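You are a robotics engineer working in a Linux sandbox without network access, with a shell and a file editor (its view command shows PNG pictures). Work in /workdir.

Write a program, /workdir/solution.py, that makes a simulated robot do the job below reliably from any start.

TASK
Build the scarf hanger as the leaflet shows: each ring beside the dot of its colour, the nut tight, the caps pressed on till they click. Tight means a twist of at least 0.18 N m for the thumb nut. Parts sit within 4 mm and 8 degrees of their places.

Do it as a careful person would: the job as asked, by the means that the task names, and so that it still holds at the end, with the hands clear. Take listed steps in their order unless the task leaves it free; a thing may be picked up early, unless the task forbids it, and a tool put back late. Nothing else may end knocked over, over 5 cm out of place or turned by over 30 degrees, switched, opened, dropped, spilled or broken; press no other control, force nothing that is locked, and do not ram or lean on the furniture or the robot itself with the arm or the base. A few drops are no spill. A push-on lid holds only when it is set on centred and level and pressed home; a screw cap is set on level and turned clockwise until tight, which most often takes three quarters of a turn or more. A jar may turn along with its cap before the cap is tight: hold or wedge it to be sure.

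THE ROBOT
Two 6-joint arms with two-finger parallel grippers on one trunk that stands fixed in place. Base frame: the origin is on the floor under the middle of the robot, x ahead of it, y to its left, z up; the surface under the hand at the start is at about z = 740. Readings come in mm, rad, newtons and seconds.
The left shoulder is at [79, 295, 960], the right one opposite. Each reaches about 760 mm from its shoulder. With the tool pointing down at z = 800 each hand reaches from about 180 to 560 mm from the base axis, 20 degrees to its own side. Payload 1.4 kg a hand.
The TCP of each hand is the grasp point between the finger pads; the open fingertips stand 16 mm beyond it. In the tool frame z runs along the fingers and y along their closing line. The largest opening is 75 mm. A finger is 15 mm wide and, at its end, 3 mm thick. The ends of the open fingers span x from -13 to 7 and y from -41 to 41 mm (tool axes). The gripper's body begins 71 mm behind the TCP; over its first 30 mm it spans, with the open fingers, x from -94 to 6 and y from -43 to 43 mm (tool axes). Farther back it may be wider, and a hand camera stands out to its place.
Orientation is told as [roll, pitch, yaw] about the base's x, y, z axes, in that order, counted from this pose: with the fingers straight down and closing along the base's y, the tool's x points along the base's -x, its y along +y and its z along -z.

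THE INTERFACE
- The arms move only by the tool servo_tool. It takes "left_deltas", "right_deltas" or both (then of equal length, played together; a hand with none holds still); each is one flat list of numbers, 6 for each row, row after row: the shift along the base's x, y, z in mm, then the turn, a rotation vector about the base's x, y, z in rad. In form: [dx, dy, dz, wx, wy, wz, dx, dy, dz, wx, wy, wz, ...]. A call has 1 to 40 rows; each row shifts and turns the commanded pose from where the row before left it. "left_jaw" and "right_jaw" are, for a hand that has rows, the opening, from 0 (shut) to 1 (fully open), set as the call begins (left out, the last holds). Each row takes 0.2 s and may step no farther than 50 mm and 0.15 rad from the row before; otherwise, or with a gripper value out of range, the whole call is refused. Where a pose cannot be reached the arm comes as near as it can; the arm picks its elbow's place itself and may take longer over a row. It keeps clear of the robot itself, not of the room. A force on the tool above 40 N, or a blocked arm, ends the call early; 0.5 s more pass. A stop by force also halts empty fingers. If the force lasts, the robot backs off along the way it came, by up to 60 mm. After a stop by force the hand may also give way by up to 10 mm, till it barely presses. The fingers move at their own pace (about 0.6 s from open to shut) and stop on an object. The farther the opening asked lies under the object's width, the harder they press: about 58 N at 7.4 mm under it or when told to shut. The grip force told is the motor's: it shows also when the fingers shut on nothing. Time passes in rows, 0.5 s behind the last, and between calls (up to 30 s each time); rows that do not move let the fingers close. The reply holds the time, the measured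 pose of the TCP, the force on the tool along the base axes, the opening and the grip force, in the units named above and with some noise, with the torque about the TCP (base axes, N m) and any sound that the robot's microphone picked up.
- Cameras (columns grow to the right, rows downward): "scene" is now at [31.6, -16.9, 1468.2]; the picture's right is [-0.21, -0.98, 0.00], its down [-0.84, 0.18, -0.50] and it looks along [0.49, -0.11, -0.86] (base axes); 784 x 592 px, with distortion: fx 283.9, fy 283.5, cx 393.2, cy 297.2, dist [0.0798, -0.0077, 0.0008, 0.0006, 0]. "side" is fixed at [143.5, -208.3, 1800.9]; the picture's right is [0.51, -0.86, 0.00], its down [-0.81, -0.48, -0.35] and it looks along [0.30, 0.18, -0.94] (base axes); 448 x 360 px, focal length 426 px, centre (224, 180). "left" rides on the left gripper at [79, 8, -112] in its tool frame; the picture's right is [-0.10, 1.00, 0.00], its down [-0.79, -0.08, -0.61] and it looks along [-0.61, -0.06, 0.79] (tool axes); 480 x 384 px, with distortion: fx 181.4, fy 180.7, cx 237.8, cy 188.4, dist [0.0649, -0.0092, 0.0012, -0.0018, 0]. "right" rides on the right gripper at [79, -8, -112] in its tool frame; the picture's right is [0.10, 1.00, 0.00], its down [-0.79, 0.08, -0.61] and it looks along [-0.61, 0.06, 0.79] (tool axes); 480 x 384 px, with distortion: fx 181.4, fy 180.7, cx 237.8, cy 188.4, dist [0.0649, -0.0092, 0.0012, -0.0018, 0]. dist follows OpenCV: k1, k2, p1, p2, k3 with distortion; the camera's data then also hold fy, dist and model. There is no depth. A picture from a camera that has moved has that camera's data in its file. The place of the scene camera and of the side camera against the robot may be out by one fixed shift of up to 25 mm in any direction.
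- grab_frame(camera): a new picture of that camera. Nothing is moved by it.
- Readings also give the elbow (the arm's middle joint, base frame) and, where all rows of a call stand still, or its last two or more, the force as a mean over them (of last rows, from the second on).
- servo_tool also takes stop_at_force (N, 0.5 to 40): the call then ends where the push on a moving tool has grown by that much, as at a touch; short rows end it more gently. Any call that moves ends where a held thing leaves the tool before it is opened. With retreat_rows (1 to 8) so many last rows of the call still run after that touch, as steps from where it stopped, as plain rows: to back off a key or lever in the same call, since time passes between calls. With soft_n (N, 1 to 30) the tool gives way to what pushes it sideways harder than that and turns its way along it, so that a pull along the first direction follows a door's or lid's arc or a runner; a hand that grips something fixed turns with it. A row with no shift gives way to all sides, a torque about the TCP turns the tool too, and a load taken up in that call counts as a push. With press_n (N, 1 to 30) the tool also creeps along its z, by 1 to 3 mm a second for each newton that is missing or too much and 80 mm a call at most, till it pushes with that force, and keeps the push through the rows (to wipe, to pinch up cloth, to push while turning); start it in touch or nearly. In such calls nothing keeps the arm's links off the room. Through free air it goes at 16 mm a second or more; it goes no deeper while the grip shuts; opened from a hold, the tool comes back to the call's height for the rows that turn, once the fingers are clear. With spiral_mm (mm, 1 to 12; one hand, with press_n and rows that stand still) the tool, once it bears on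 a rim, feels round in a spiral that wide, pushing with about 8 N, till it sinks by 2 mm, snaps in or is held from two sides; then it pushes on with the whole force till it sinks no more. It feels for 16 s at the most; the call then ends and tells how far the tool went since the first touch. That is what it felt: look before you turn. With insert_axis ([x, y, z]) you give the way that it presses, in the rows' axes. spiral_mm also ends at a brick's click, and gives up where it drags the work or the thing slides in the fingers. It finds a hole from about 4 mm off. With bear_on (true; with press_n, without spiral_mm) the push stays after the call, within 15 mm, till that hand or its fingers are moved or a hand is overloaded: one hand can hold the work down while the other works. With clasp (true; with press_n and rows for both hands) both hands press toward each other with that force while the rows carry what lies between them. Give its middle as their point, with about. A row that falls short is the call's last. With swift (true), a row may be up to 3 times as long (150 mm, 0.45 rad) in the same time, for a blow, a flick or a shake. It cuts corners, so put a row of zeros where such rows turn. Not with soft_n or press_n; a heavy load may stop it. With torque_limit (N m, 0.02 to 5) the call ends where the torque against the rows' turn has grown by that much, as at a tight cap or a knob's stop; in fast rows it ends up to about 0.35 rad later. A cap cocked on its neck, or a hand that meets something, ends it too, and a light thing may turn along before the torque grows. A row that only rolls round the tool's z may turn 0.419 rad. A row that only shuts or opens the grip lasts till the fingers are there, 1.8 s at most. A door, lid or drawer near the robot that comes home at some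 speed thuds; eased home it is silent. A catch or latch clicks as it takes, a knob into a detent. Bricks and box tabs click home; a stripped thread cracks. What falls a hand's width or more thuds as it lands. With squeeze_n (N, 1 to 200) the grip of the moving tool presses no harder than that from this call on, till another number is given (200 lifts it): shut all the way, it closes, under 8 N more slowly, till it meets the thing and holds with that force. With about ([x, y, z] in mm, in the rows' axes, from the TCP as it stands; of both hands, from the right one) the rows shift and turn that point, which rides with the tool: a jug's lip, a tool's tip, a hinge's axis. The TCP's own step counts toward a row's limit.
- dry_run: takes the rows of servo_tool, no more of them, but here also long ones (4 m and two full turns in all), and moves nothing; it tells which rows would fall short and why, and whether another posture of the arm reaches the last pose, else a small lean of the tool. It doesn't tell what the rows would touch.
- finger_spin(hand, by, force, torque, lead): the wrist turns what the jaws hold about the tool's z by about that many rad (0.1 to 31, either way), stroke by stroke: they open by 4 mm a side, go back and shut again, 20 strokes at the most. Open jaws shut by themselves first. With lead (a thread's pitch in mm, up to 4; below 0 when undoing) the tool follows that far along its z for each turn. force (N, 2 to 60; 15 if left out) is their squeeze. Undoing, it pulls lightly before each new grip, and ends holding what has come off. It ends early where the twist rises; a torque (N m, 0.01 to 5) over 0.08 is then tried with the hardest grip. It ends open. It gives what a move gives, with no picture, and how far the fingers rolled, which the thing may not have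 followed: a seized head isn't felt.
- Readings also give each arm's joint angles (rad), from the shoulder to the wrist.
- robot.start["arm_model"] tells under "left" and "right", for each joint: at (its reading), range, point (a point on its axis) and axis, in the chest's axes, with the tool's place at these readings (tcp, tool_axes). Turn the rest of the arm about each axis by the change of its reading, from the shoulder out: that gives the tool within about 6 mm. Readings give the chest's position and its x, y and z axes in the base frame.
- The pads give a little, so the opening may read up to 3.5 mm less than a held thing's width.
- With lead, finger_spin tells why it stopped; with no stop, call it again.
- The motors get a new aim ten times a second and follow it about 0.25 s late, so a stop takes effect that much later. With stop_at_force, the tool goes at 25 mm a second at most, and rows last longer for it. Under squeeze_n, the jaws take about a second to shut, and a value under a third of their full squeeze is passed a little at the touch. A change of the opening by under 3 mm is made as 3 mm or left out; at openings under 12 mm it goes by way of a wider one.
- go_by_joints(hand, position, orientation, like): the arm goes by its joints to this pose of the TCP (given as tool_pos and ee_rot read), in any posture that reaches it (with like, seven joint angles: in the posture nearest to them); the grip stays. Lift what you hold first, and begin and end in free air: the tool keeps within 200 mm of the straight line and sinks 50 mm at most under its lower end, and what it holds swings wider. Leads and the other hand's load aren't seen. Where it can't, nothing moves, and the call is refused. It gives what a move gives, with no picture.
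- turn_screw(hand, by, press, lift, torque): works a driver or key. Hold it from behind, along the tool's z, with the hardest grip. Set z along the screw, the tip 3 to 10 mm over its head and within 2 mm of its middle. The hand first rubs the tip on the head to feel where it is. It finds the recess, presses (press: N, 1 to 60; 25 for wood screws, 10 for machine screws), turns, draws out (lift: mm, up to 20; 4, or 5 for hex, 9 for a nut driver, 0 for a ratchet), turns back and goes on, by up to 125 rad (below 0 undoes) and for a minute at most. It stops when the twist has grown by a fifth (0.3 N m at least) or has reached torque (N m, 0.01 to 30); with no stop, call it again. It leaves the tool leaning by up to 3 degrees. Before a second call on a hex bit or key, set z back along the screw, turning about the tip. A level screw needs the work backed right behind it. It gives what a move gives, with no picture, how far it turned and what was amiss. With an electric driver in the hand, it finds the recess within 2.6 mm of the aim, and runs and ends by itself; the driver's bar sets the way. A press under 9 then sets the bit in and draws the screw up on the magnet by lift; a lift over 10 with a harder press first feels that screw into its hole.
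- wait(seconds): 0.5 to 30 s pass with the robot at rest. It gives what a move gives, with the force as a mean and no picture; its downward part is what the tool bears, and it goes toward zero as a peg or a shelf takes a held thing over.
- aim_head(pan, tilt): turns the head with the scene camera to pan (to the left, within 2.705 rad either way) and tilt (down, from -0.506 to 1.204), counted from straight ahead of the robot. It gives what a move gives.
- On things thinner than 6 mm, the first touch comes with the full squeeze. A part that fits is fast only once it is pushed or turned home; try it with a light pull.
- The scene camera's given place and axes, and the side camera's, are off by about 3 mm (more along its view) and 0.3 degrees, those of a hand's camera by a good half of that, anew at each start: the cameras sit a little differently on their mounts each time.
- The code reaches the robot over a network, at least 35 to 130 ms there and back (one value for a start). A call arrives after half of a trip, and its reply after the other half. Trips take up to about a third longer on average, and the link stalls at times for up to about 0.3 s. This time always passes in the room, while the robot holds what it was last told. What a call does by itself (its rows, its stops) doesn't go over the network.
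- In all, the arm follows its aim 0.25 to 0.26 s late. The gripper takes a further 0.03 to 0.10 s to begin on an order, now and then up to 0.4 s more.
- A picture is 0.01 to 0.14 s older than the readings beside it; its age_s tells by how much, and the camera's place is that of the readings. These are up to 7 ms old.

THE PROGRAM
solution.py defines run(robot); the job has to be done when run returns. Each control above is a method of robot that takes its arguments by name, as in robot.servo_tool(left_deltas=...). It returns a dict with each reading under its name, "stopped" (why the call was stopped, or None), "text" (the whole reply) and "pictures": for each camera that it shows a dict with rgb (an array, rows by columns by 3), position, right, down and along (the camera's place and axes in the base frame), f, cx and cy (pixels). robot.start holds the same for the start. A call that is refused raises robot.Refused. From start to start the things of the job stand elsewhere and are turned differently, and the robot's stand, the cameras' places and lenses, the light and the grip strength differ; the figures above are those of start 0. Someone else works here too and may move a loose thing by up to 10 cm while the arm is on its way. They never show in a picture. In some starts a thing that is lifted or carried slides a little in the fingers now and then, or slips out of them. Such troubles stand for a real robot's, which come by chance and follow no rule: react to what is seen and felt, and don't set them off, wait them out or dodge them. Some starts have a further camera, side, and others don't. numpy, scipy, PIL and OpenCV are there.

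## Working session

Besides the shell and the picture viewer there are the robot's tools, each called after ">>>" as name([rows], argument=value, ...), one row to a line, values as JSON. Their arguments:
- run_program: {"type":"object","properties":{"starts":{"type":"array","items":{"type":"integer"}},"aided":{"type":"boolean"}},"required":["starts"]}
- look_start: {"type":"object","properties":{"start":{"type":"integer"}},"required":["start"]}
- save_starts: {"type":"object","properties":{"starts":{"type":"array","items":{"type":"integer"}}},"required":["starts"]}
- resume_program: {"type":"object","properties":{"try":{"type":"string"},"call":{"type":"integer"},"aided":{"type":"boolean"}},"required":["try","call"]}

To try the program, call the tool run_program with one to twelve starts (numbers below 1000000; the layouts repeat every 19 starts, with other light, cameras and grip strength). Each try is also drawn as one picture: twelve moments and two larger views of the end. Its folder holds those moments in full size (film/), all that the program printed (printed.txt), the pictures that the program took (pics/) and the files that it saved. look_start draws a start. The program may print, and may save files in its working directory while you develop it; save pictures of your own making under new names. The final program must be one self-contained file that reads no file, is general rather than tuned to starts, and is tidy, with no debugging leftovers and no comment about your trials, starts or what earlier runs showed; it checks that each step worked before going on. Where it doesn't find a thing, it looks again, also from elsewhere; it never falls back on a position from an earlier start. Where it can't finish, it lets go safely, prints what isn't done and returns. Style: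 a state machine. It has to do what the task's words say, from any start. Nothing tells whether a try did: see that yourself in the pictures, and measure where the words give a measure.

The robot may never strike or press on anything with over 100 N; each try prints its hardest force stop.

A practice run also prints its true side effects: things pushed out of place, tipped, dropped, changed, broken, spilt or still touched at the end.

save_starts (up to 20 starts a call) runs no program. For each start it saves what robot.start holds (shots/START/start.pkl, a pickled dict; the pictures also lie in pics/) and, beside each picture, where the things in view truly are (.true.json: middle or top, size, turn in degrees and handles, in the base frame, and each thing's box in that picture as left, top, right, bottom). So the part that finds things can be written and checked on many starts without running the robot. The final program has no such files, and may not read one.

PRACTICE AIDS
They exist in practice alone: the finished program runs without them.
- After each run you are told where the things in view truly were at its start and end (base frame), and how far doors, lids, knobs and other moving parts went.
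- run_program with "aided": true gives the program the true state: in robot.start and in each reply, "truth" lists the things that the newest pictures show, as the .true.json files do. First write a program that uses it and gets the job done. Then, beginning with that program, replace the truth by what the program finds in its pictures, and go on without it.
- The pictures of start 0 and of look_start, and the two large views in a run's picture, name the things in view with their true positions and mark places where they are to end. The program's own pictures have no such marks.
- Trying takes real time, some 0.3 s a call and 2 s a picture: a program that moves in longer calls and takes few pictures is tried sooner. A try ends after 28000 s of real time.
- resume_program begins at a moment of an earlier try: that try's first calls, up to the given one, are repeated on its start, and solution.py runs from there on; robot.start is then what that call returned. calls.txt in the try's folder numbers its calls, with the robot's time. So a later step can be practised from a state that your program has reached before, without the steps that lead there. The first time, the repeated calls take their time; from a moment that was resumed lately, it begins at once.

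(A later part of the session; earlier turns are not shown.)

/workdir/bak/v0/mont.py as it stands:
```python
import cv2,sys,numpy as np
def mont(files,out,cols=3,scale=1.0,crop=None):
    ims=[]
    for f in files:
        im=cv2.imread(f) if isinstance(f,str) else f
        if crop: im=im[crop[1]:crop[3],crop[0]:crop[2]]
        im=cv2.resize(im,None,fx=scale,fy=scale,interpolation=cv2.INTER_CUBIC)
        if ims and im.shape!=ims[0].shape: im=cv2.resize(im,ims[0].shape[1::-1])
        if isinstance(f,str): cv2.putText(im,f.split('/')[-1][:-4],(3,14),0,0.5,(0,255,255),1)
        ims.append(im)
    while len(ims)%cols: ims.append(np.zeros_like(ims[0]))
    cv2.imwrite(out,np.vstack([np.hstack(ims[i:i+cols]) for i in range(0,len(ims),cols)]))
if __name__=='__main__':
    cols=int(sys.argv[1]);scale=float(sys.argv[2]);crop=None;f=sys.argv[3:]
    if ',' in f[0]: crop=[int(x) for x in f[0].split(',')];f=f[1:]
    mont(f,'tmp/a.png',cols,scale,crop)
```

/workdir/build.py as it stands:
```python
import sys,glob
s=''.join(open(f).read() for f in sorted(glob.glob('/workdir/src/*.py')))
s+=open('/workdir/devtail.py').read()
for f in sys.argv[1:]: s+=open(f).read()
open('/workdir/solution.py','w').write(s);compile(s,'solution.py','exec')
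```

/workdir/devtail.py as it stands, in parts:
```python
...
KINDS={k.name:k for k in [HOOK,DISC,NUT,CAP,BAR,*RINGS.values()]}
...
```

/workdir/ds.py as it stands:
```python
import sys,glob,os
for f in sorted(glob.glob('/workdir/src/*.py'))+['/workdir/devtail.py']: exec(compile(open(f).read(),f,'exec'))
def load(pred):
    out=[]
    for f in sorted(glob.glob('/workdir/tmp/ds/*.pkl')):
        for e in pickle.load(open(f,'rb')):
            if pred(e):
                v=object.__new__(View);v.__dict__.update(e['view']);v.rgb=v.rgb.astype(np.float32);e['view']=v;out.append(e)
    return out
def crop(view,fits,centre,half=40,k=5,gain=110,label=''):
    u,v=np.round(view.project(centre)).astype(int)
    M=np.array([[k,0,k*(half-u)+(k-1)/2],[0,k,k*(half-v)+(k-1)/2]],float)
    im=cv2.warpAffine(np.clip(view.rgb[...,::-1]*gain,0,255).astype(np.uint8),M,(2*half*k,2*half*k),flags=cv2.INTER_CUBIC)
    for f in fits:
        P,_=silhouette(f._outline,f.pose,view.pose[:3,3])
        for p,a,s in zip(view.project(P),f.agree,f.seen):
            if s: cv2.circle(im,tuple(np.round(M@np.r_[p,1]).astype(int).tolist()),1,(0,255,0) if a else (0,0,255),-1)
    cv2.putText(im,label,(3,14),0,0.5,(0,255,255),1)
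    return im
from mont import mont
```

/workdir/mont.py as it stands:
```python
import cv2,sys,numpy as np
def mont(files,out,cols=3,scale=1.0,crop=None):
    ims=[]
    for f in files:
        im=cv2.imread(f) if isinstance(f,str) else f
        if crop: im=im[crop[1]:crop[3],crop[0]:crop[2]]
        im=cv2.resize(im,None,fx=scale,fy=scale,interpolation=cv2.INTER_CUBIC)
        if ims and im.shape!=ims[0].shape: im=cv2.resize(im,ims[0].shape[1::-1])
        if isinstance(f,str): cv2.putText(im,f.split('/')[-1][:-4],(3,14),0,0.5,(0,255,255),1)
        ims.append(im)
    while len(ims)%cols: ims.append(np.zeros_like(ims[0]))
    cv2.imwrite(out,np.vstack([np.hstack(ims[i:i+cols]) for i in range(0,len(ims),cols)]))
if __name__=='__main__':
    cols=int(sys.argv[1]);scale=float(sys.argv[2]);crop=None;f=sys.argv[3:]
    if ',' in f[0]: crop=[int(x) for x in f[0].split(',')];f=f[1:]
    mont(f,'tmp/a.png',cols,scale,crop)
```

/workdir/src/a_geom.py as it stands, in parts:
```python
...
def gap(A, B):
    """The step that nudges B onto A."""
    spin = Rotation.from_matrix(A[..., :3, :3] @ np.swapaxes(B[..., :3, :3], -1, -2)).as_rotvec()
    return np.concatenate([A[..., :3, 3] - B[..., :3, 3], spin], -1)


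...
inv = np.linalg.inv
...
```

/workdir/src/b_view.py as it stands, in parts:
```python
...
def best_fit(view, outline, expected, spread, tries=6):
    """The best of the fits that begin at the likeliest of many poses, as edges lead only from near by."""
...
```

```bash
cd /workdir; grep -l "left the tool" runs/*/printed.txt; grep -B6 -A8 "left the tool" runs/0*/printed.txt | cut -c1-200 | head -50; cat > t9.py <<'E'
from ds import *
E=load(lambda e:e['who'] in('mount','cap_experiment'))
for e in E:
    k=KINDS[e['kind']];f=best_fit(e['view'],k.outline,e['expected'],np.array([0.7,0.7,3,.04,.04,.04]));g=gap(inv(e['expected'])@f.pose,np.eye(4))
    print(e['run'][-2:],k.name,'%.2f'%f.share,g[:3],np.degrees(g[3:]))
E
python3 t9.py
```

```text
runs/013_start4/printed.txt
runs/013_start4/printed.txt-    ~~~~~~~~~~~^^^^^^^^^^^^^^^^^^^^^^^^^^^^^^^^^^^^^^^^^^^^^^^^^^^^^^^^^^^^^^^^^
runs/013_start4/printed.txt-  File "solution.py", line 1028, in travel
runs/013_start4/printed.txt-    arm.move(tool_at(stances), width=width, rest=2)
runs/013_start4/printed.txt-    ~~~~~~~~^^^^^^^^^^^^^^^^^^^^^^^^^^^^^^^^^^^^^^^
runs/013_start4/printed.txt-  File "solution.py", line 671, in move
runs/013_start4/printed.txt-    raise Trouble(f"the {self.hand} arm was stopped: {self.reply['stopped']}")
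runs/013_start4/printed.txt:<run_path>.Trouble: the left arm was stopped: stopped in row 6 (left hand): the held thing left the tool; the commanded pose is now the measured one
20 hook 0.62 [ 0.43  0.44 -0.28] [-0.93  0.71  0.05]
20 clamp disc 0.67 [ 0.31 -0.24  0.35] [3.01 1.24 0.03]
20 thumb nut 0.87 [ 0.57 -1.1   7.32] [-0.15 -1.02  0.02]
20 pink ring 0.68 [ 0.11 -0.21 -0.96] [ 0.27 -0.65  1.39]
20 orange ring 0.65 [ 0.41  1.05 -0.38] [ 0.35 -0.13 -0.54]
20 green ring 0.61 [-0.66  0.22 -0.34] [ 0.28 -0.01 -0.29]
20 blue ring 0.57 [-0.47  0.32 -0.79] [-0.57 -0.28 -0.65]
20 purple ring 0.56 [ 0.12 -0.28  0.34] [0.38 0.08 0.06]
20 cap 0.73 [ 0.12 -0.01  0.49] [-0.76 -0.28  0.02]
20 cap 0.88 [0.02 0.01 0.62] [0.89 0.39 0.02]
20 cap 0.89 [-0.02 -0.12  0.4 ] [-0.42  0.64  0.  ]
20 cap 0.81 [0.01 0.04 0.28] [0.36 0.7  0.03]
20 cap 0.81 [-0.05  0.    0.15] [-0.82  0.8   0.02]
23 hook 0.76 [-0.1   0.1  -0.01] [-0.86  0.04 -0.84]
23 clamp disc 0.67 [ 0.24 -0.05 -1.82] [-0.34 -0.18  0.  ]
23 thumb nut 0.80 [-0.9  -0.38  7.19] [-0.96 -0.16 -0.  ]
26 hook 0.72 [ 0.65 -0.74 -0.37] [-1.43  0.04 -0.21]
26 clamp disc 0.78 [0.21 0.09 0.07] [0.63 0.47 0.05]
26 thumb nut 0.75 [-1.07 -0.48  7.2 ] [-1.07 -0.06 -0.04]
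27 hook 0.67 [ 0.13 -0.8   1.4 ] [ 0.11 -1.7   0.19]
27 clamp disc 0.62 [-0.8  -0.45 -0.68] [ 0.25  0.23 -0.01]
```

```bash
cd /workdir && wc -l src/*.py devtail.py build.py xa.py && cat src/a_geom.py src/b_view.py
```

```text
  173 src/a_geom.py
  175 src/b_view.py
  239 src/c_things.py
  190 src/d_arm.py
  204 src/e_bench.py
   69 src/f_survey.py
  262 src/g_plan.py
  462 src/h_job.py
   75 devtail.py
    5 build.py
   29 xa.py
 1883 total
"""Builds the five-ring scarf hanger. Lengths are in mm, angles in rad, poses are 4 x 4 matrices."""
import copy
import enum
import functools
import itertools

import cv2
import numpy as np
from scipy.ndimage import map_coordinates
from scipy.optimize import least_squares, linear_sum_assignment
from scipy.spatial.transform import Rotation

TABLE = 740.0
HANDS = ("left", "right")
UP = np.array([0.0, 0.0, 1.0])
TOOL_DOWN = np.diag([-1.0, 1.0, -1.0])


class Trouble(Exception):
    """A step went wrong in a way that another attempt may mend."""


# ---------------------------------------------------------------- geometry

def turn(axis, angle):
    """Rotation matrices about axis 0, 1 or 2."""
    angle = np.asarray(angle, float)
    i, j = (axis + 1) % 3, (axis + 2) % 3
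    R = np.zeros(angle.shape + (3, 3))
    R[..., axis, axis] = 1
    R[..., i, i] = R[..., j, j] = np.cos(angle)
    R[..., j, i] = np.sin(angle)
    R[..., i, j] = -np.sin(angle)
    return R


def pose(R, p):
    p = np.asarray(p, float)
    T = np.zeros(np.broadcast_shapes(R.shape[:-2], p.shape[:-1]) + (4, 4))
    T[..., :3, :3], T[..., :3, 3], T[..., 3, 3] = R, p, 1
    return T


def flat(x, y, yaw=0.0, z=TABLE):
    """The pose of a thing that lies level."""
    return pose(turn(2, yaw), np.stack(np.broadcast_arrays(x, y, z), -1))


def yaw_of(T):
    return np.arctan2(T[..., 1, 0], T[..., 0, 0])


def levelled(T, z=TABLE):
    return flat(T[0, 3], T[1, 3], yaw_of(T), z)


def raised(T, height):
    T = T.copy()
    T[..., 2, 3] += height
    return T


def carry(T, points):
    """Points of T's frame in the outer frame."""
    return np.asarray(points, float) @ np.swapaxes(T[..., :3, :3], -1, -2) + T[..., None, :3, 3]


def nudged(T, step):
    """T shifted by step[:3] and turned about its own origin by step[3:], in the outer frame's axes."""
    step = np.asarray(step, float)
    return pose(Rotation.from_rotvec(step[..., 3:6]).as_matrix() @ T[..., :3, :3], T[..., :3, 3] + step[..., :3])


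def gap(A, B):
    """The step that nudges B onto A."""
    spin = Rotation.from_matrix(A[..., :3, :3] @ np.swapaxes(B[..., :3, :3], -1, -2)).as_rotvec()
    return np.concatenate([A[..., :3, 3] - B[..., :3, 3], spin], -1)


def wrapped(angle):
    return (angle + np.pi) % (2 * np.pi) - np.pi


inv = np.linalg.inv
norm = np.linalg.norm


# ---------------------------------------------------------------- kinematics

ARM_BASE = {"left": np.array([60.0, 300.0, 960.0]), "right": np.array([60.0, -300.0, 960.0])}
LINKS = np.array([[20, 0, 0], [0, 0, 264], [245, 0, 60], [0, 0, -74], [0, 0, 0], [-44, 0, -166.3]])
JOINT_AXES = (2, 1, 1, 1, 0, 2)
JOINT_LOW = np.array([-2.0, -1.0, -1.15, -3.0, -1.4, -1.95])
JOINT_HIGH = np.array([2.0, 1.9, 1.38, -0.12, 1.4, 1.95])


def forward(hand, joints):
    """The tool's pose and the ends of the links, for any array of joint angles."""
    R, p, ends = np.eye(3), ARM_BASE[hand], []
    for i, axis in enumerate(JOINT_AXES):
        R = R @ turn(axis, joints[..., i])
        p = p + R @ LINKS[i]
        ends.append(p)
    return pose(R @ TOOL_DOWN, p), np.stack(ends, -2)


def inverse(hand, T):
    """Joint angles for any array of tool poses; beyond its reach the elbow comes out straight."""
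    wrist = T[..., :3, 3] + T[..., :3, :3] @ LINKS[5] - ARM_BASE[hand]
    swing = np.arctan2(wrist[..., 1], wrist[..., 0])
    M = turn(2, -swing) @ T[..., :3, :3] @ TOOL_DOWN
    pitch = np.arctan2(M[..., 0, 2], M[..., 2, 2])
    out = np.hypot(wrist[..., 0], wrist[..., 1]) - LINKS[0, 0] - LINKS[3, 2] * np.sin(pitch)
    up = wrist[..., 2] - LINKS[3, 2] * np.cos(pitch)
    upper, fore, span = norm(LINKS[1]), norm(LINKS[2]), np.hypot(out, up)
    shoulder = np.arctan2(out, up) - np.arccos(np.clip((upper**2 + span**2 - fore**2) / (2 * upper * span), -1, 1))
    elbow = np.arccos(np.clip((span**2 - upper**2 - fore**2) / (2 * upper * fore), -1, 1))
    elbow = elbow - np.arctan2(LINKS[2, 0], LINKS[2, 2])
    return np.stack([swing, shoulder, elbow, pitch - shoulder - elbow,
                     np.arcsin(np.clip(-M[..., 1, 2], -1, 1)), np.arctan2(M[..., 1, 0], M[..., 1, 1])], -1)


def joint_room(joints):
    """How far the joints are from their nearest limit."""
    return np.minimum(joints - JOINT_LOW, JOINT_HIGH - joints).min(-1)


# A stance is (x, y, height, yaw, pitch): where the fingertips are, how high above the table they end,
# and how the hand is turned about the vertical and leans about its closing line, which stays level.
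TIP = np.array([0.5, 0.0, 13.0])


def tool_at(stance):
    x, y, height, yaw, pitch = np.moveaxis(np.asarray(stance, float), -1, 0)
    R = turn(2, yaw) @ turn(1, -pitch) @ TOOL_DOWN
    z = TABLE + height + 3.0 * np.cos(pitch) + 4.5 * np.abs(np.sin(pitch))
    return pose(R, np.stack([x, y, z], -1) - R @ TIP)


def stance_of(tool):
    yaw = np.arctan2(-tool[0, 1], tool[1, 1])
    lean = turn(2, -yaw) @ tool[:3, 2]
    stance = np.r_[carry(tool, [TIP])[0, :2], 0, yaw, np.arctan2(lean[0], -lean[2])]
    stance[2] = tool[2, 3] - tool_at(stance)[2, 3]
    return stance


def at_height(stance, height):
    stance = np.array(stance, float)
    stance[..., 2] = height
    return stance


# The hand's shape in the tool's frame; a finger's y counts from its pad.
FINGER = np.array([[-3, 0, 15.5], [4, 0, 15.5], [-3, 3, 15.5], [4, 3, 15.5], [-10, 0, 7], [6, 0, 7], [-10, 4.5, 7],
                   [6, 4.5, 7], [-24, 7, -9], [6, 7, -9], [-42, 18, -30], [8, 18, -30], [-60, 0, -50],
                   [9, 27, -56], [-90, 27, -66]])
BODY = np.array([(x, y * half, z) for z, half, xs in ((-70, 45, (-95, -44, 9)), (-100, 38, (-92, -44, 4)),
                                                      (-130, 34, (-78, -44, -10)), (-160, 36, (-80, -44, -8)))
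                 for x in xs for y in (-1, 0, 1)])
CAMERA_BOX = np.array([(x, y, z) for x, z in ((60, -110), (97, -97), (112, -117), (80, -145)) for y in (-26, 0, 26)])
PALM = np.vstack([BODY, CAMERA_BOX])
FINGER_EDGE = np.array([[-25.6, 37.72, -8.92], [-19.6, 37.41, -1.92], [-13.6, 37.3, 5.08], [-8.6, 37.37, 11.08],
                        [-3.6, 37.81, 17.08], [4.46, 38.8, 18.12], [5.4, 40.91, 14.26], [5.4, 41.97, 8.07],
                        [5.4, 43.07, 1.89], [5.4, 44.15, -4.3]])
FINGER_EDGE_NORMALS = np.array([[0, -1, 0]] * 5 + [[0.8, 0, 0.6]] + [[0, 0.9, 0.4]] * 4)
MIRROR = np.array([1, -1, 1])
WIDE_OPEN = 75.0


def fingers(width):
    finger = FINGER + (0, width / 2, 0)
    return np.array([finger, finger * MIRROR])


# ---------------------------------------------------------------- pictures

class View:
    """A picture with its lens and the best known pose of its camera."""

    def __init__(self, picture):
        self.rgb = np.asarray(picture["rgb"], np.float32)
        u, _, v = np.linalg.svd(np.array([picture["right"], picture["down"], picture["along"]], float).T)
        self.pose = pose(u @ v, picture["position"])
        self.focal = np.array([picture["f"], picture.get("fy", picture["f"])])
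        self.centre = np.array([picture["cx"], picture["cy"]])
        self.dist = np.array(picture.get("dist", np.zeros(5)), float)
        self.hidden = np.zeros(self.rgb.shape[:2], np.uint8)

    def within(self, frame):
        """The same view in another frame."""
        view = copy.copy(self)
        view.pose = inv(frame) @ self.pose
        return view

    def project(self, points):
        c = (np.asarray(points, float) - self.pose[:3, 3]) @ self.pose[:3, :3]
        depth = np.maximum(c[..., 2], np.maximum(0.45 * np.hypot(c[..., 0], c[..., 1]), 1e-6))
        x, y = c[..., 0] / depth, c[..., 1] / depth
        k1, k2, p1, p2 = self.dist[:4]
        r = x * x + y * y
        g = 1 + k1 * r + k2 * r * r
        bent = [x * g + 2 * p1 * x * y + p2 * (r + 2 * x * x), y * g + p1 * (r + 2 * y * y) + 2 * p2 * x * y]
        return np.stack(bent, -1) * self.focal + self.centre

    def shows(self, pixels, border=3):
        """Which pixels lie in the picture and are not hidden."""
        rows, cols = self.hidden.shape
        u, v = np.round(pixels[..., 0]).astype(int), np.round(pixels[..., 1]).astype(int)
        inside = (u >= border) & (u < cols - border) & (v >= border) & (v < rows - border)
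        return inside & (self.hidden[v.clip(0, rows - 1), u.clip(0, cols - 1)] == 0)

    def hide(self, points, margin=2):
        """Marks what lies behind the convex hull of these points."""
        sight = points - self.pose[:3, 3]
        points = points[sight @ self.pose[:3, 2] > 0.2 * norm(sight, axis=1)]
        if len(points):
            hull = cv2.convexHull(np.round(self.project(points)).astype(np.int32))
            cv2.fillConvexPoly(self.hidden, hull, 1)
            cv2.polylines(self.hidden, [hull], True, 1, 2 * margin + 1)

    def balance(self, table_points):
        """Scales the colours so that the bare table at these points comes out as (1, 1, 1)."""
        pixels = self.project(table_points)
        pixels = pixels[self.shows(pixels)]
        colours = 1 + (self.colours(pixels) if len(pixels) > 30 else self.rgb[self.hidden == 0][::17])
        usual = np.median(colours, 0)
        for _ in range(3):
            apart = np.abs(np.log(colours / usual)).max(1)
            usual = np.median(colours[apart <= max(0.25, np.quantile(apart, 0.2))], 0)
        self.rgb = self.rgb / usual.astype(np.float32)

    def colours(self, pixels):
        at = [pixels[..., 1], pixels[..., 0]]
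        return np.stack([map_coordinates(self.rgb[..., k], at, order=1, mode="nearest") for k in range(3)], -1)


# An outline has one row for each sample of an edge: its place (x, y), its outward normal (2), the
# wall that stands on it (foot z, top z, rounding at the foot, rounding at the top) and the tint (3)
# that grows from the outside to the inside, or ANY_TINT where any change of colour will do.
ANY_TINT = np.zeros(3)


def contrast(change, tints):
    """How much a change of colour, from the outside to the inside, looks like an edge."""
    return np.where(np.any(tints, -1), (change * tints).sum(-1), 0.6 * norm(change, axis=-1))


def line(a, b, count, wall, tint=ANY_TINT):
    """Samples along a straight edge that has the thing on its left."""
    a, b = np.array(a, float), np.array(b, float)
    along = (b - a) / norm(b - a)
    places = a + (b - a) * ((np.arange(count) + 0.5) / count)[:, None]
    return np.c_[places, np.tile(np.r_[along[1], -along[0], wall, tint], (count, 1))]


def arc(centre, radius, count, wall, tint=ANY_TINT, span=(0, 360), hollow=False):
    """Samples along a round edge; a hollow one has the thing on its outside."""
    angles = np.radians(span[0] + (span[1] - span[0]) * (np.arange(count) + 0.5) / count)
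    out = np.c_[np.cos(angles), np.sin(angles)]
    return np.c_[centre + radius * out, -out if hollow else out, np.tile(np.r_[wall, tint], (count, 1))]


def mark(z):
    """The wall of a flat mark or of a sharp rim."""
    return z, z, 0, 0


def silhouette(outline, T, eye):
    """The points of an outline that bound the thing as seen from eye, and their outward normals."""
    local_eye = carry(inv(T), [eye])[0]
    out = np.c_[outline[:, 2:4], np.zeros(len(outline))]
    foot, top, foot_round, top_round = outline[:, 4:8].T
    points = np.c_[outline[:, :2], top]
    normals = np.cross(np.cross(UP, out), local_eye - points)
    normals /= norm(normals, axis=1, keepdims=True)
    far = normals[:, 2] > 0
    points[:, 2] = np.where(far, top - top_round, foot + foot_round)
    points += np.where(far, top_round, foot_round)[:, None] * (normals - out)
    return carry(T, points), normals @ T[:3, :3].T


def find_edges(view, points, normals, tints, reach):
    """Seeks each edge within reach pixels across its expected place. Gives which were in view, how far
    off each was found, how strong it was, and the pixels that it shifts for each mm of the point."""
    pixels = view.project(points)
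    slopes = np.stack([view.project(points + 0.1 * axis) - pixels for axis in np.eye(3)], -1) / 0.1
    along = np.einsum("nij,nj->ni", slopes, np.cross(normals, points - view.pose[:3, 3]))
    along /= norm(along, axis=1, keepdims=True) + 1e-9
    across = along[:, ::-1] * [1, -1]
    across *= np.sign(np.einsum("ni,nij,nj->n", across, slopes, normals))[:, None]
    half = 2 if reach < 4 else 4
    steps = 0.5 * np.arange(-int(2 * reach) - half - 1, int(2 * reach) + half + 2)
    grid = pixels[:, None, None] + across[:, None, None] * steps[:, None, None]
    grid = grid + along[:, None, None] * np.array([[-0.9], [0], [0.9]])
    profile = cv2.GaussianBlur(view.colours(grid).mean(2), (5, 1), 1.0, borderType=cv2.BORDER_REPLICATE)
    drop, steps = contrast(profile[:, :-2 * half] - profile[:, 2 * half:], tints[:, None]), steps[half:-half]
    best = np.argmax(drop[:, 1:-1] * np.exp(-0.5 * (steps[1:-1] / reach) ** 2), 1) + 1
    before, peak, after = (drop[np.arange(len(best)), best + k] for k in (-1, 0, 1))
    offsets = steps[best] + 0.25 * np.clip((before - after) / np.minimum(before - 2 * peak + after, -1e-9), -2, 2)
    strength = np.where((peak >= before) & (peak >= after), peak, 0)
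    return view.shows(pixels), offsets, strength, np.einsum("ni,nij->nj", across, slopes)


class Fit:
    """An outline fitted to the edges in a picture, from an expected pose with the given spread.

    The seventh unknown is the swelling of the outline by blur, in pixels."""
    EDGE_NOISE, SWELL, FAINT = 0.35, 0.25, 0.03

    def __init__(self, view, outline, expected, spread, reaches=(6, 4, 2.5, 1.5, 1.5), begin=None):
        self.pose, self.swell = expected if begin is None else begin, 0.0
        prior = np.diag(np.r_[spread, self.SWELL] ** -2.0)
        for reach in reaches:
            points, normals = silhouette(outline, self.pose, view.pose[:3, 3])
            self.seen, offsets, strength, slopes = find_edges(view, points, normals, outline[:, 8:], reach)
            found = self.seen & (strength > self.FAINT)
            J = np.c_[slopes, np.cross(points - self.pose[:3, 3], slopes), np.ones(len(points))]
            pull = prior @ np.r_[gap(expected, self.pose), 0]
            noise, step = max(self.EDGE_NOISE, reach / 5), np.r_[np.zeros(6), self.swell]
            for scale in (3, 1.5, 1, 1, 1):
                weights = found / ((scale * noise) ** 2 + (offsets - J @ step) ** 2)
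                self.information = (J.T * weights) @ J
                step = np.linalg.solve(self.information + prior, J.T @ (weights * offsets) + pull)
            self.pose, self.swell = nudged(self.pose, step), step[6]
        self.misses = offsets - J @ step
        self.agree = found & (np.abs(self.misses) < 0.8)
        self.count = int(self.agree.sum())
        self.share = self.count / max(self.seen.sum(), 1)
        self.score = np.minimum(strength[self.agree] / 0.2, 1).sum() - np.sum((gap(self.pose, expected) / spread) ** 2) / 2


def best_fit(view, outline, expected, spread, tries=6):
    """The best of the fits that begin at the likeliest of many poses, as edges lead only from near by."""
    eye = view.pose[:3, 3]
    points, normals = silhouette(outline, expected, eye)
    across = 1.7 * normals * norm(points - eye, axis=1, keepdims=True) / view.focal[0]
    steps = 1.3 * np.random.default_rng(0).normal(size=(200000 // len(outline), 6))
    moves = nudged(expected, steps * spread) @ inv(expected)
    smooth, sides = cv2.GaussianBlur(view.rgb, (0, 0), 0.7), []
    for side in (-1, 1):
        pixels = view.project(carry(moves, points + side * across))
        u, v = np.moveaxis(np.round(pixels).astype(int) * view.shows(pixels)[..., None], -1, 0)
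        sides.append(np.where(u[..., None] > 0, smooth[v, u], np.nan))
    scores = np.nansum(np.clip(contrast(sides[0] - sides[1], outline[:, 8:]) / 0.2, -0.3, 1), 1) - (steps ** 2).sum(1) / 2
    begins = [expected, *(moves[np.argsort(-scores)[:3 * tries:3]] @ expected)]
    return max((Fit(view, outline, expected, spread, (3, 2, 1.5, 1.5), begin) for begin in begins),
               key=lambda fit: fit.score)
```

```bash
cd /workdir && cat src/c_things.py src/d_arm.py
```

```text
# ---------------------------------------------------------------- the things

# The bar's frame: x along it, y toward the hook. A part's frame stands under its hole.
BAR_TOP, TAB_FOOT, PEG_TOP, STUD_TOP = 11.0, 7.4, 19.1, 30.6
PEG_XS, PEG_Y, STUD_Y = (-156.0, -78.0, 0.0, 78.0, 156.0), -25.3, 18.25
DOT_SHIFT, DOT_Y, DOT_RADIUS = 19.5, -24.35, 7.3
RING_MIDDLE, RING_OUT, RING_IN = np.array([0.0, -43.5]), 28.9, 23.6
BOW_MIDDLE, BOW_OUT, BOW_IN = np.array([0.0, 68.0]), 28.6, 20.8
DISC_TOP = 9.0
LEAFLET_WIDTH, LEAFLET_HEIGHT, LEAFLET_DEPTH, LEAFLET_LEAN = 420.0, 305.0, 115.0, 0.227
TABLE_DEPTH = 395.0

DARKER, LIGHTER = -np.ones(3) / 3, np.ones(3) / 3
# A hue is log(red / green) and log(blue / green), against the table.
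COLOURS = {"pink": (0.36, 0.21), "orange": (0.43, -0.51), "green": (-0.42, -0.35), "blue": (-0.33, 0.47),
           "purple": (0.25, 0.58)}
WOOD, BROWN, BRASS = (0.12, -0.21), (0.35, -0.24), (0.19, -0.87)


def tint_of(hue, ground=(0, 0)):
    """The weights that are blind to a hue in light and shade alike, and fall with the ground's colour."""
    tint = np.linalg.pinv(np.exp([[hue[0], 0, hue[1]], [ground[0], 0, ground[1]]])) @ [0, -1]
    return tint / norm(tint)


def disc_points(centre, radius, count=16):
    return arc(centre, radius, count, mark(0))[:, :2]


def box_points(x0, x1, y0, y1):
    return np.array([[x0, y0], [x1, y0], [x1, y1], [x0, y1]], float)


class Kind:
    """What is known of a kind of thing: its rim, the marks on it, the convex pieces that it covers,
    and its colour as (hue, how much lighter than its surroundings)."""

    def __init__(self, name, height, rim, marks, pieces, hue=None, light=0.0, is_round=False):
        self.name, self.height, self.rim, self.pieces = name, height, np.vstack(rim), pieces
        self.outline = np.vstack([self.rim] + marks)
        self.hue, self.light, self.is_round = hue, light, is_round
        self.middle = np.r_[(self.rim[:, :2].min(0) + self.rim[:, :2].max(0)) / 2, 0]


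def hole(radius, z):
    return arc((0, 0), radius, 24, mark(z), hollow=True)


def make_ring(colour):
    rim = [arc(RING_MIDDLE, RING_OUT, 44, (0, 11, 3.5, 1.2), span=(120, 420)),
           arc(RING_MIDDLE, RING_IN, 36, (9, 11, 2.3, 2.3), span=(120, 420), hollow=True),
           line((9.2, -13), (9.2, 9), 8, mark(11)), line((8, 10.1), (-8, 10.1), 6, mark(11)),
           line((-9.2, 9), (-9.2, -13), 8, mark(11))]
    pieces = [disc_points(RING_MIDDLE, RING_OUT), box_points(-9, 9, -16, 10)]
    return Kind(colour + " ring", 11.0, rim, [hole(3.2, 11)], pieces, COLOURS[colour])


def make_hook():
    wall, tab = (0, 11, 2.8, 1.5), (TAB_FOOT, 11, 0, 0)
    rim = [arc(BOW_MIDDLE, BOW_OUT, 44, wall, DARKER, (-25, 185)),
           arc(BOW_MIDDLE, BOW_IN, 32, wall, DARKER, (-25, 185), hollow=True),
           line((8.9, 38.1), (19.9, 48.1), 6, wall, DARKER), line((14.7, 53.9), (3.7, 43.9), 6, wall, DARKER),
           line((9, -9), (9, 27), 12, tab), line((-8, -10.2), (8, -10.2), 6, tab), line((-9, 27), (-9, -9), 12, tab)]
    pieces = [disc_points(BOW_MIDDLE, BOW_OUT), box_points(-9, 9, -10, 44)]
    return Kind("hook", 11.0, rim, [hole(3.2, 11)], pieces, light=-0.7)


def make_bar():
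    top, wood = mark(BAR_TOP), (0.5, 0.3, -0.1)
    stretches = ((-190, -168), (-144, -90), (-66, -12), (12, 66), (90, 144), (168, 190))
    rim = [line((a, -37.5), (b, -37.5), (b - a) // 6, top, wood) for a, b in stretches]
    rim += [line((200, -29), (200, -14), 5, top, wood), line((-200, -14), (-200, -29), 5, top, wood),
            line((188, -2.4), (37, 34.6), 24, top, wood), line((-37, 34.6), (-188, -2.4), 24, top, wood),
            line((21, 37.5), (12, 37.5), 2, top, wood), line((-12, 37.5), (-21, 37.5), 2, top, wood)]
    marks = []
    for x, mouth, end in [(x, -37.5, -13.75) for x in PEG_XS] + [(0, 37.5, 5.0)]:
        s = np.sign(end - mouth)
        marks += [line((x - 9.7 * s, mouth + 2 * s), (x - 9.7 * s, end - 2 * s), 5, top, LIGHTER),
                  line((x - 7.7 * s, end), (x + 7.7 * s, end), 4, top, LIGHTER),
                  line((x + 9.7 * s, end - 2 * s), (x + 9.7 * s, mouth + 2 * s), 5, top, LIGHTER)]
    body = np.array([[-200, -37.5], [200, -37.5], [200, -5.4], [25, 37.5], [-25, 37.5], [-200, -5.4]])
    return Kind("bar", BAR_TOP, rim, marks, [body], WOOD)


def make_leaflet_face():
    w, h = LEAFLET_WIDTH / 2, LEAFLET_HEIGHT
    return np.vstack([line((-w, 0), (w, 0), 30, mark(0), LIGHTER), line((w, 0), (w, h), 16, mark(0), LIGHTER),
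                      line((w, h), (-w, h), 16, mark(0), LIGHTER), line((-w, h), (-w, 0), 16, mark(0), LIGHTER)])


BAR, HOOK = make_bar(), make_hook()
RINGS = {colour: make_ring(colour) for colour in COLOURS}
DISC = Kind("clamp disc", DISC_TOP, [arc((0, 0), 18.0, 40, (0, DISC_TOP, 1.7, 3.0))], [hole(3.1, DISC_TOP)],
            [disc_points((0, 0), 18)], BROWN, is_round=True)
NUT = Kind("thumb nut", 12.6, [arc((0, 0), 13.5, 40, (2.1, 12.6, 1.6, 0.1))],
           [arc((0, 0), 13.5, 40, mark(12.6)), hole(2.8, 12.6)], [disc_points((0, 0), 14)], BRASS, is_round=True)
CAP = Kind("cap", 13.5, [arc((0, 0), 8.6, 32, (10.0, 13.5, 0.4, 4.5))], [arc((0, 0), 8.4, 32, (0, 13.5, 0.6, 4.5))],
           [disc_points((0, 0), 8.6)], light=0.3, is_round=True)
LEAFLET_FACE = make_leaflet_face()
LEAFLET_UPRIGHT = pose(turn(0, np.pi / 2 - LEAFLET_LEAN), (0, 0, 0))


def dot_outline(peg, colour):
    return arc((PEG_XS[peg] + DOT_SHIFT, DOT_Y), DOT_RADIUS, 20, mark(BAR_TOP), tint_of(COLOURS[colour], WOOD))


# ---------------------------------------------------------------- finding things

def log_colours(rgb):
    """Hue as log(red / green) and log(blue / green), and log lightness."""
    r, g, b = np.moveaxis(np.log(np.maximum(rgb, 0) + 0.03), -1, 0)
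    return np.stack([r - g, b - g], -1), np.log(np.maximum(rgb.mean(-1), 0) + 0.03)


def hue_likeness(hues, wanted):
    ratio = (hues[..., 0] + 1j * hues[..., 1]) / complex(*wanted)
    return np.clip(np.abs(ratio) / 0.7, 0, 1) * np.exp(-(np.angle(ratio) / 0.4) ** 2)


class TopView:
    """A part of the table, as a view shows it, redrawn from straight above."""
    STEP = 2.0

    def __init__(self, view, low, high, height=8.0):
        self.low = np.array(low, float)
        x, y = (np.arange(a, b, self.STEP) for a, b in zip(low, high))
        self.places = np.stack(np.meshgrid(x, y, [TABLE + height], indexing="ij"), -1)[:, :, 0]
        pixels = view.project(self.places).astype(np.float32)
        self.valid = view.shows(pixels, border=1)
        smooth = cv2.GaussianBlur(view.rgb, (0, 0), 0.6)
        self.hues, self.light = log_colours(cv2.remap(smooth, pixels[..., 0], pixels[..., 1], cv2.INTER_LINEAR))
        levels = np.clip(np.where(self.valid, self.light, 0) * 60 + 128, 0, 255).astype(np.uint8)
        self.contrast = self.light - (cv2.medianBlur(levels, 25) - 128.0) / 60

    def shows(self, place, radius=14):
        cells = np.round((disc_points(place, radius) - self.low) / self.STEP).astype(int)
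        return bool((cells >= 0).all() and (cells < self.valid.shape).all() and self.valid[tuple(cells.T)].all())

    def likeness(self, kind):
        if kind.hue is not None:
            return hue_likeness(self.hues, kind.hue)
        grey = np.exp(-(norm(self.hues - (-0.04, 0.06), axis=-1) / 0.2) ** 4)
        return np.clip(self.contrast / kind.light, 0, 1) * grey

    def matches(self, kind, count=1, yaws=None):
        """The level poses at which the kind's rim fits best, with their scores."""
        like = np.where(self.valid, self.likeness(kind), np.nan)
        distance = cv2.distanceTransform((~(like > 0.3)).astype(np.uint8), cv2.DIST_L2, 3)
        seeds = distance < np.where(self.valid, 3, 8 if kind.is_round else 25) / self.STEP
        stride = 1 + int(np.sqrt(seeds.sum() / (6000 if kind.is_round else 1500)))
        seeds = np.argwhere(seeds[::stride, ::stride]) * stride
        if yaws is None:
            yaws = np.zeros(1) if kind.is_round else np.radians(np.arange(0, 360, 5))
        rim = kind.rim[::3]
        probes = np.array([rim[:, :2] - 2.8 * rim[:, 2:4], rim[:, :2] + 6.0 * rim[:, 2:4]])
        like = np.pad(like, 110, constant_values=np.nan)
        scores = np.zeros((len(seeds), len(yaws)))
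        for k, yaw in enumerate(yaws):
            cells = seeds[:, None, None] + np.round(probes @ turn(2, yaw)[:2, :2].T / self.STEP).astype(int) + 110
            values = like[cells[..., 0], cells[..., 1]]
            shown = np.maximum(np.isfinite(values).sum(-1), [0.75 * len(rim), 1])
            scores[:, k] = (np.nansum(values, -1) / shown) @ [1, -1]
        found = []
        while len(found) < count and scores.size and scores.max() > 0:
            i, k = np.unravel_index(scores.argmax(), scores.shape)
            found.append((scores[i, k], flat(*(self.low + seeds[i] * self.STEP), yaws[k])))
            scores[norm(seeds - seeds[i], axis=1) * self.STEP < 15] = 0
        return found


def seek_bar(view, outline, expected, spread):
    """Fits the bar where it may lie too far from the expected pose for its edges to lead there."""
    like = hue_likeness(log_colours(cv2.GaussianBlur(view.rgb, (0, 0), 1.0))[0], BAR.hue)
    dots = np.vstack([arc((x + DOT_SHIFT, DOT_Y), DOT_RADIUS, 4, mark(BAR_TOP), hollow=True) for x in PEG_XS])
    rim, chance = np.vstack([BAR.rim[::2], dots]), np.random.default_rng(0)
    steps = chance.normal(size=(4000, 6))
    for width in (14, 11, 8, 6, 5, 4, 3):
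        poses, sides = nudged(expected, steps * spread), []
        for side in (-width, np.where(np.arange(len(rim)) < len(rim) - len(dots), width, 4)[:, None]):
            pixels = view.project(carry(poses, np.c_[rim[:, :2] + side * rim[:, 2:4], rim[:, 5]]))
            shown = view.shows(pixels)
            u, v = np.moveaxis(np.round(pixels).astype(int) * shown[..., None], -1, 0)
            sides.append((like[v, u] * shown).sum(1) / (shown.sum(1) + 3))
        best = steps[np.argsort(sides[1] - sides[0] + 0.002 * (steps ** 2).sum(1))[:60]]
        steps = np.r_[best, chance.multivariate_normal(best.mean(0), 1.6 * np.cov(best.T), 1500)]
    begin = nudged(expected, best[:10].mean(0) * spread)
    fits = [Fit(view, outline, expected, 2 * spread, (5, 4, 3, 2.5, 1.5, 1.5), begin @ flat(x, 0, 0, 0))
            for x in (0, -8, 8, -16, 16)]
    return max(fits, key=lambda fit: fit.count)


def lying_spread(kind, shift=10.0, height=1.0, tilt=0.005):
    return np.array([shift, shift, height, tilt, tilt, 1e-3 if kind.is_round else shift / 40])


def find_leaflet(view, low, high):
    """The pose of the middle of the leaflet's foot, with y pointing behind it."""
    light = log_colours(cv2.GaussianBlur(view.rgb, (0, 0), 1.0))[1]
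    rim = LEAFLET_FACE[::2]
    probes = [carry(LEAFLET_UPRIGHT, np.c_[rim[:, :2] + k * rim[:, 2:4], np.zeros(len(rim))]) for k in (-6, 7)]
    x, y, yaw = np.meshgrid(np.arange(low[0], high[0], 8), np.arange(low[1], high[1], 8),
                            np.radians(np.arange(-116, -63, 2)))
    poses = flat(x.ravel(), y.ravel(), yaw.ravel())
    scores = []
    for some in np.array_split(poses, 20):
        inside, outside = (np.round(view.project(carry(some, p))).astype(int) for p in probes)
        inside, outside = (light[p[..., 1].clip(0, light.shape[0] - 1), p[..., 0].clip(0, light.shape[1] - 1)]
                           for p in (inside, outside))
        scores.append((np.clip(inside - outside, -0.25, 0.25) + np.clip(inside, -0.5, 0.3)).mean(1))
    best = poses[np.concatenate(scores).argmax()]
    fit = Fit(view, LEAFLET_FACE, best @ LEAFLET_UPRIGHT, [20, 20, 2, 0.02, 0.02, 0.1])
    return levelled(fit.pose @ inv(LEAFLET_UPRIGHT)) if fit.share > 0.4 else None


def find_table(view, bar):
    """The corners of the table's top: it reaches from the bar as far as its colour does."""
    top = TopView(view, bar[:2, 3] - (350, 750), bar[:2, 3] + (150, 750), height=0)
    x, y = top.places[:, 0, 0], top.places[0, :, 1]
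    lightness = np.median(top.light[:, np.abs(y - bar[1, 3]) < 280], 1)
    front = x[(lightness < -0.55) & (x < bar[0, 3])].max(initial=x[0]) + 1
    band = (x > front + 15) & (x < front + 200)
    hues, light = np.median(top.hues[band], 0), np.median(top.light[band], 0)
    other = (norm(hues, axis=1) > 0.1) | (np.abs(light - np.roll(light, 4)) > 0.2) | (np.abs(light) > 0.6)
    right = y[other & (y < bar[1, 3] - 150)].max(initial=y[0])
    left = y[other & (y > bar[1, 3] + 150)].min(initial=y[-1])
    return np.array([front, right]), np.array([front + TABLE_DEPTH, left])


def read_dots(view, bar):
    """The colour of the dot beside each peg."""
    hues = []
    for x in PEG_XS:
        patch = np.c_[disc_points((x + DOT_SHIFT, DOT_Y), 2.5), np.full(16, BAR_TOP)]
        hues.append(np.median(log_colours(view.colours(view.project(carry(bar, patch))))[0], 0))
    likeness = np.array([hue_likeness(np.array(hues), hue) for hue in COLOURS.values()]).T
    pegs, colours = linear_sum_assignment(likeness, maximize=True)
    return [list(COLOURS)[k] for k in colours] if likeness[pegs, colours].min() > 0.15 else None


# ---------------------------------------------------------------- the arms

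class Calibration:
    """What lies between an arm's readings and its true pose: joint offsets, a shift of the base,
    sag under its own weight, and the seat of the camera on the hand."""
    SPREAD = np.r_[[0.012] * 3, [0.04] * 3, [20.0, 20.0, 8.0], [0.004, 0.004, 0.006], [2.0] * 3, [0.004] * 3]
    SAG = np.array([0.005, 0.002, 0.004])

    def __init__(self, hand, mount):
        self.hand, self.mount = hand, mount
        self.values = np.zeros(len(self.SPREAD))
        self.sightings, self.done = [], False

    def true_tool(self, reading):
        joints = inverse(self.hand, reading)
        out = norm(forward(self.hand, joints)[1][..., :2] - ARM_BASE[self.hand][:2], axis=-1)
        levers = (out[..., 3:].mean(-1, keepdims=True) - out[..., :3]) / [300, 200, 50]
        joints = joints + self.values[:6]
        joints[..., 1:4] += (self.values[9:12] + self.SAG) * levers
        T = forward(self.hand, joints)[0]
        T[..., :3, 3] += self.values[6:9]
        return T

    def reading_for(self, tool):
        reading = tool
        for _ in range(6):
            reading = nudged(reading, gap(tool, self.true_tool(reading)))
        return reading

    def camera(self):
        """The camera's pose in the tool's frame."""
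        return self.mount @ nudged(np.eye(4), self.values[12:])

    def add(self, reading, view, fit, bar):
        """Learns from a view of the bar, whose pose is known, and of the wide open fingers."""
        weak = np.diag([1e-4] * 3 + [1.0] * 3 + [Fit.SWELL ** -2])
        doubt = inv(fit.information + weak)[:6, :6] + np.diag([0.3] * 3 + [0.0015] * 3) ** 2
        tool = self.true_tool(reading)
        points = carry(tool, np.vstack([FINGER_EDGE, FINGER_EDGE * MIRROR]))
        normals = np.vstack([FINGER_EDGE_NORMALS, FINGER_EDGE_NORMALS * MIRROR]) @ tool[:3, :3].T
        reach = 2.5 if len(self.sightings) > 1 else 6
        _, offsets, strength, slopes = find_edges(view, points, normals, np.tile(DARKER, (len(points), 1)), reach)
        clear = strength > 0.1
        finger_slopes = slopes @ view.pose[:3, :3] * clear[:, None]
        finger_places = (finger_slopes * carry(inv(view.pose), points)).sum(1) + offsets * clear
        self.sightings.append((reading, inv(view.pose) @ fit.pose, bar, np.linalg.cholesky(inv(doubt)).T,
                               finger_slopes, finger_places))
        return self.solve()

    def solve(self):
        """Fits the values to all sightings, and tells how badly the worst one agrees."""
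        readings, seen, bars, weights, finger_slopes, finger_places = map(np.array, zip(*self.sightings))

        def bar_misses():
            return np.einsum("nij,nj->ni", weights, gap(self.true_tool(readings) @ self.camera() @ seen, bars))

        def misses(scaled):
            self.values = scaled * self.SPREAD
            edge = carry(inv(self.camera()), np.vstack([FINGER_EDGE, FINGER_EDGE * MIRROR]))
            finger_misses = ((finger_slopes * edge).sum(-1) - finger_places).ravel() / 0.5
            return np.r_[bar_misses().ravel(), finger_misses / (1 + finger_misses ** 2) ** 0.3, scaled]

        misses(least_squares(misses, self.values / self.SPREAD, max_nfev=30).x)
        return norm(bar_misses(), axis=1).max()


class Arm:
    """One arm, moved by true poses."""
    ROW, GRAIN = np.array([40.0, 0.14]), np.array([0.1] * 3 + [0.001] * 3)
    RUN_UP = np.array([0.012, 0, 0, 0, 0.014, 0.014])

    def __init__(self, robot, hand):
        self.robot, self.hand, self.peer = robot, hand, None
        self.read(robot.start)
        self.command = self.reading
        self.lens = View(robot.start["pictures"][hand])
        self.calibration = Calibration(hand, inv(self.reading) @ self.lens.pose)

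    def read(self, reply):
        self.reply = reply
        turned = Rotation.from_euler("xyz", reply[self.hand + "_ee_rot"]).as_matrix()
        self.reading = pose(turned @ TOOL_DOWN, reply[self.hand + "_tool_pos"])
        self.width = reply[self.hand + "_grip_width"]

    @property
    def tool(self):
        return self.calibration.true_tool(self.reading)

    @property
    def stance(self):
        return stance_of(self.tool)

    @property
    def push(self):
        """How hard the tool bears down."""
        return self.reply.get(self.hand + "_mean force", self.reply[self.hand + "_ft_force"])[2]

    @property
    def twist(self):
        """How hard the tool turns clockwise, seen from above."""
        return self.reply[self.hand + "_torque"][2]

    def servo(self, commands=(), rest=1, width=None, pace=1.0, **options):
        """Runs through the commanded poses and rests for some rows. Tells why it was stopped, if it was."""
        rows = []
        for command in commands:
            step = gap(command, self.command)
            for left in range(int(np.max([norm(step[:3]), norm(step[3:])] / (pace * self.ROW))) + 1, 0, -1):
                rows.append(np.round(gap(command, self.command) / left / self.GRAIN) * self.GRAIN)
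                self.command = nudged(self.command, rows[-1])
        rows += [np.zeros(6)] * rest
        if width is not None:
            options[self.hand + "_jaw"] = float(np.clip(width / WIDE_OPEN, 0, 1))
        for first in range(0, len(rows), 40):
            options[self.hand + "_deltas"] = np.ravel(rows[first:first + 40]).tolist()
            reply = self.robot.servo_tool(**options)
            self.read(reply)
            self.peer.read(reply)
            if reply["stopped"]:
                self.command, self.peer.command = self.reading, self.peer.reading
                break
        return self.reply["stopped"]

    def move(self, tools, **options):
        """Goes through free air. The joints that gravity does not load have play, so they always arrive
        from the same side."""
        *way, goal = self.calibration.reading_for(np.array(tools))
        run_up = forward(self.hand, inverse(self.hand, goal) + self.RUN_UP)[0]
        if self.servo(way + [run_up] * 3 + [goal], **options):
            raise Trouble(f"the {self.hand} arm was stopped: {self.reply['stopped']}")
        lag = gap(self.command, self.reading)
        note("  lag", lag[:3], np.degrees(lag[3:]))
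        if norm(lag[:3]) > 8 or norm(lag[3:]) > 0.035:
            self.command = self.reading

    def shift(self, step, **options):
        """Moves on by a small true step from where the tool is."""
        goal = self.calibration.reading_for(nudged(self.tool, step))
        return self.servo([nudged(self.command, gap(goal, self.reading))], **options)

    def rise(self, height, pace=0.25, **options):
        return self.shift([0, 0, height, 0, 0, 0], pace=pace, **options)

    def approach(self, tool, heights):
        """Sinks toward a pose by stages, making up at each for what friction has held back."""
        self.move([raised(tool, heights[0])])
        for height in heights[1:]:
            self.shift(gap(raised(tool, height), self.tool) * [0.9, 0.9, 1, 0.5, 0.5, 0.5], pace=0.12)

    def touch_down(self, expected):
        """Sinks until something holds the tool up, about so far below. Tells the tool's height there."""
        self.rise(-expected - 3, pace=0.08, rest=2)
        for _ in range(4):
            before = self.tool[2, 3]
            self.rise(-2, rest=2)
            note("  touch", self.stance[2], self.reply[self.hand + "_mean force"])
            if before - self.tool[2, 3] < 0.7:
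                return self.tool[2, 3]
        raise Trouble(f"the {self.hand} hand met nothing below it")

    def rise_to(self, z):
        """Comes up to a height from touching down, when the command lies some way below."""
        for _ in range(6):
            if z - self.tool[2, 3] < 0.6:
                break
            self.withdraw(max(z - self.tool[2, 3], 1.5))

    def withdraw(self, height):
        """Rises so far, however hard it has been pressing."""
        self.rise(height + max(self.reading[2, 3] - self.command[2, 3] - 2, 0))

    def turn_about(self, place, angles, **options):
        """Turns the commanded pose to and fro about the vertical through a place."""
        axis, tool = flat(*place[:2]), self.calibration.true_tool(self.command)
        angles = np.concatenate([np.linspace(a, b, int(abs(b - a) / 0.12) + 2)[1:] for a, b in zip([0, *angles], angles)])
        return self.servo(self.calibration.reading_for(axis @ flat(0, 0, angles, 0) @ inv(axis) @ tool), **options)

    def masked(self, view, tool, width):
        """The view as if taken from a tool pose, with the hand itself hidden."""
        view.pose = tool @ self.calibration.camera()
        view.hidden[:] = 0
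        for finger in fingers(width):
            view.hide(carry(tool, finger + (0, 0, 2)), margin=3)
        view.hide(carry(tool, BODY), margin=8)
        return view

    def look(self):
        return self.masked(View(self.robot.grab_frame(camera=self.hand)["pictures"][self.hand]), self.tool, self.width)
```

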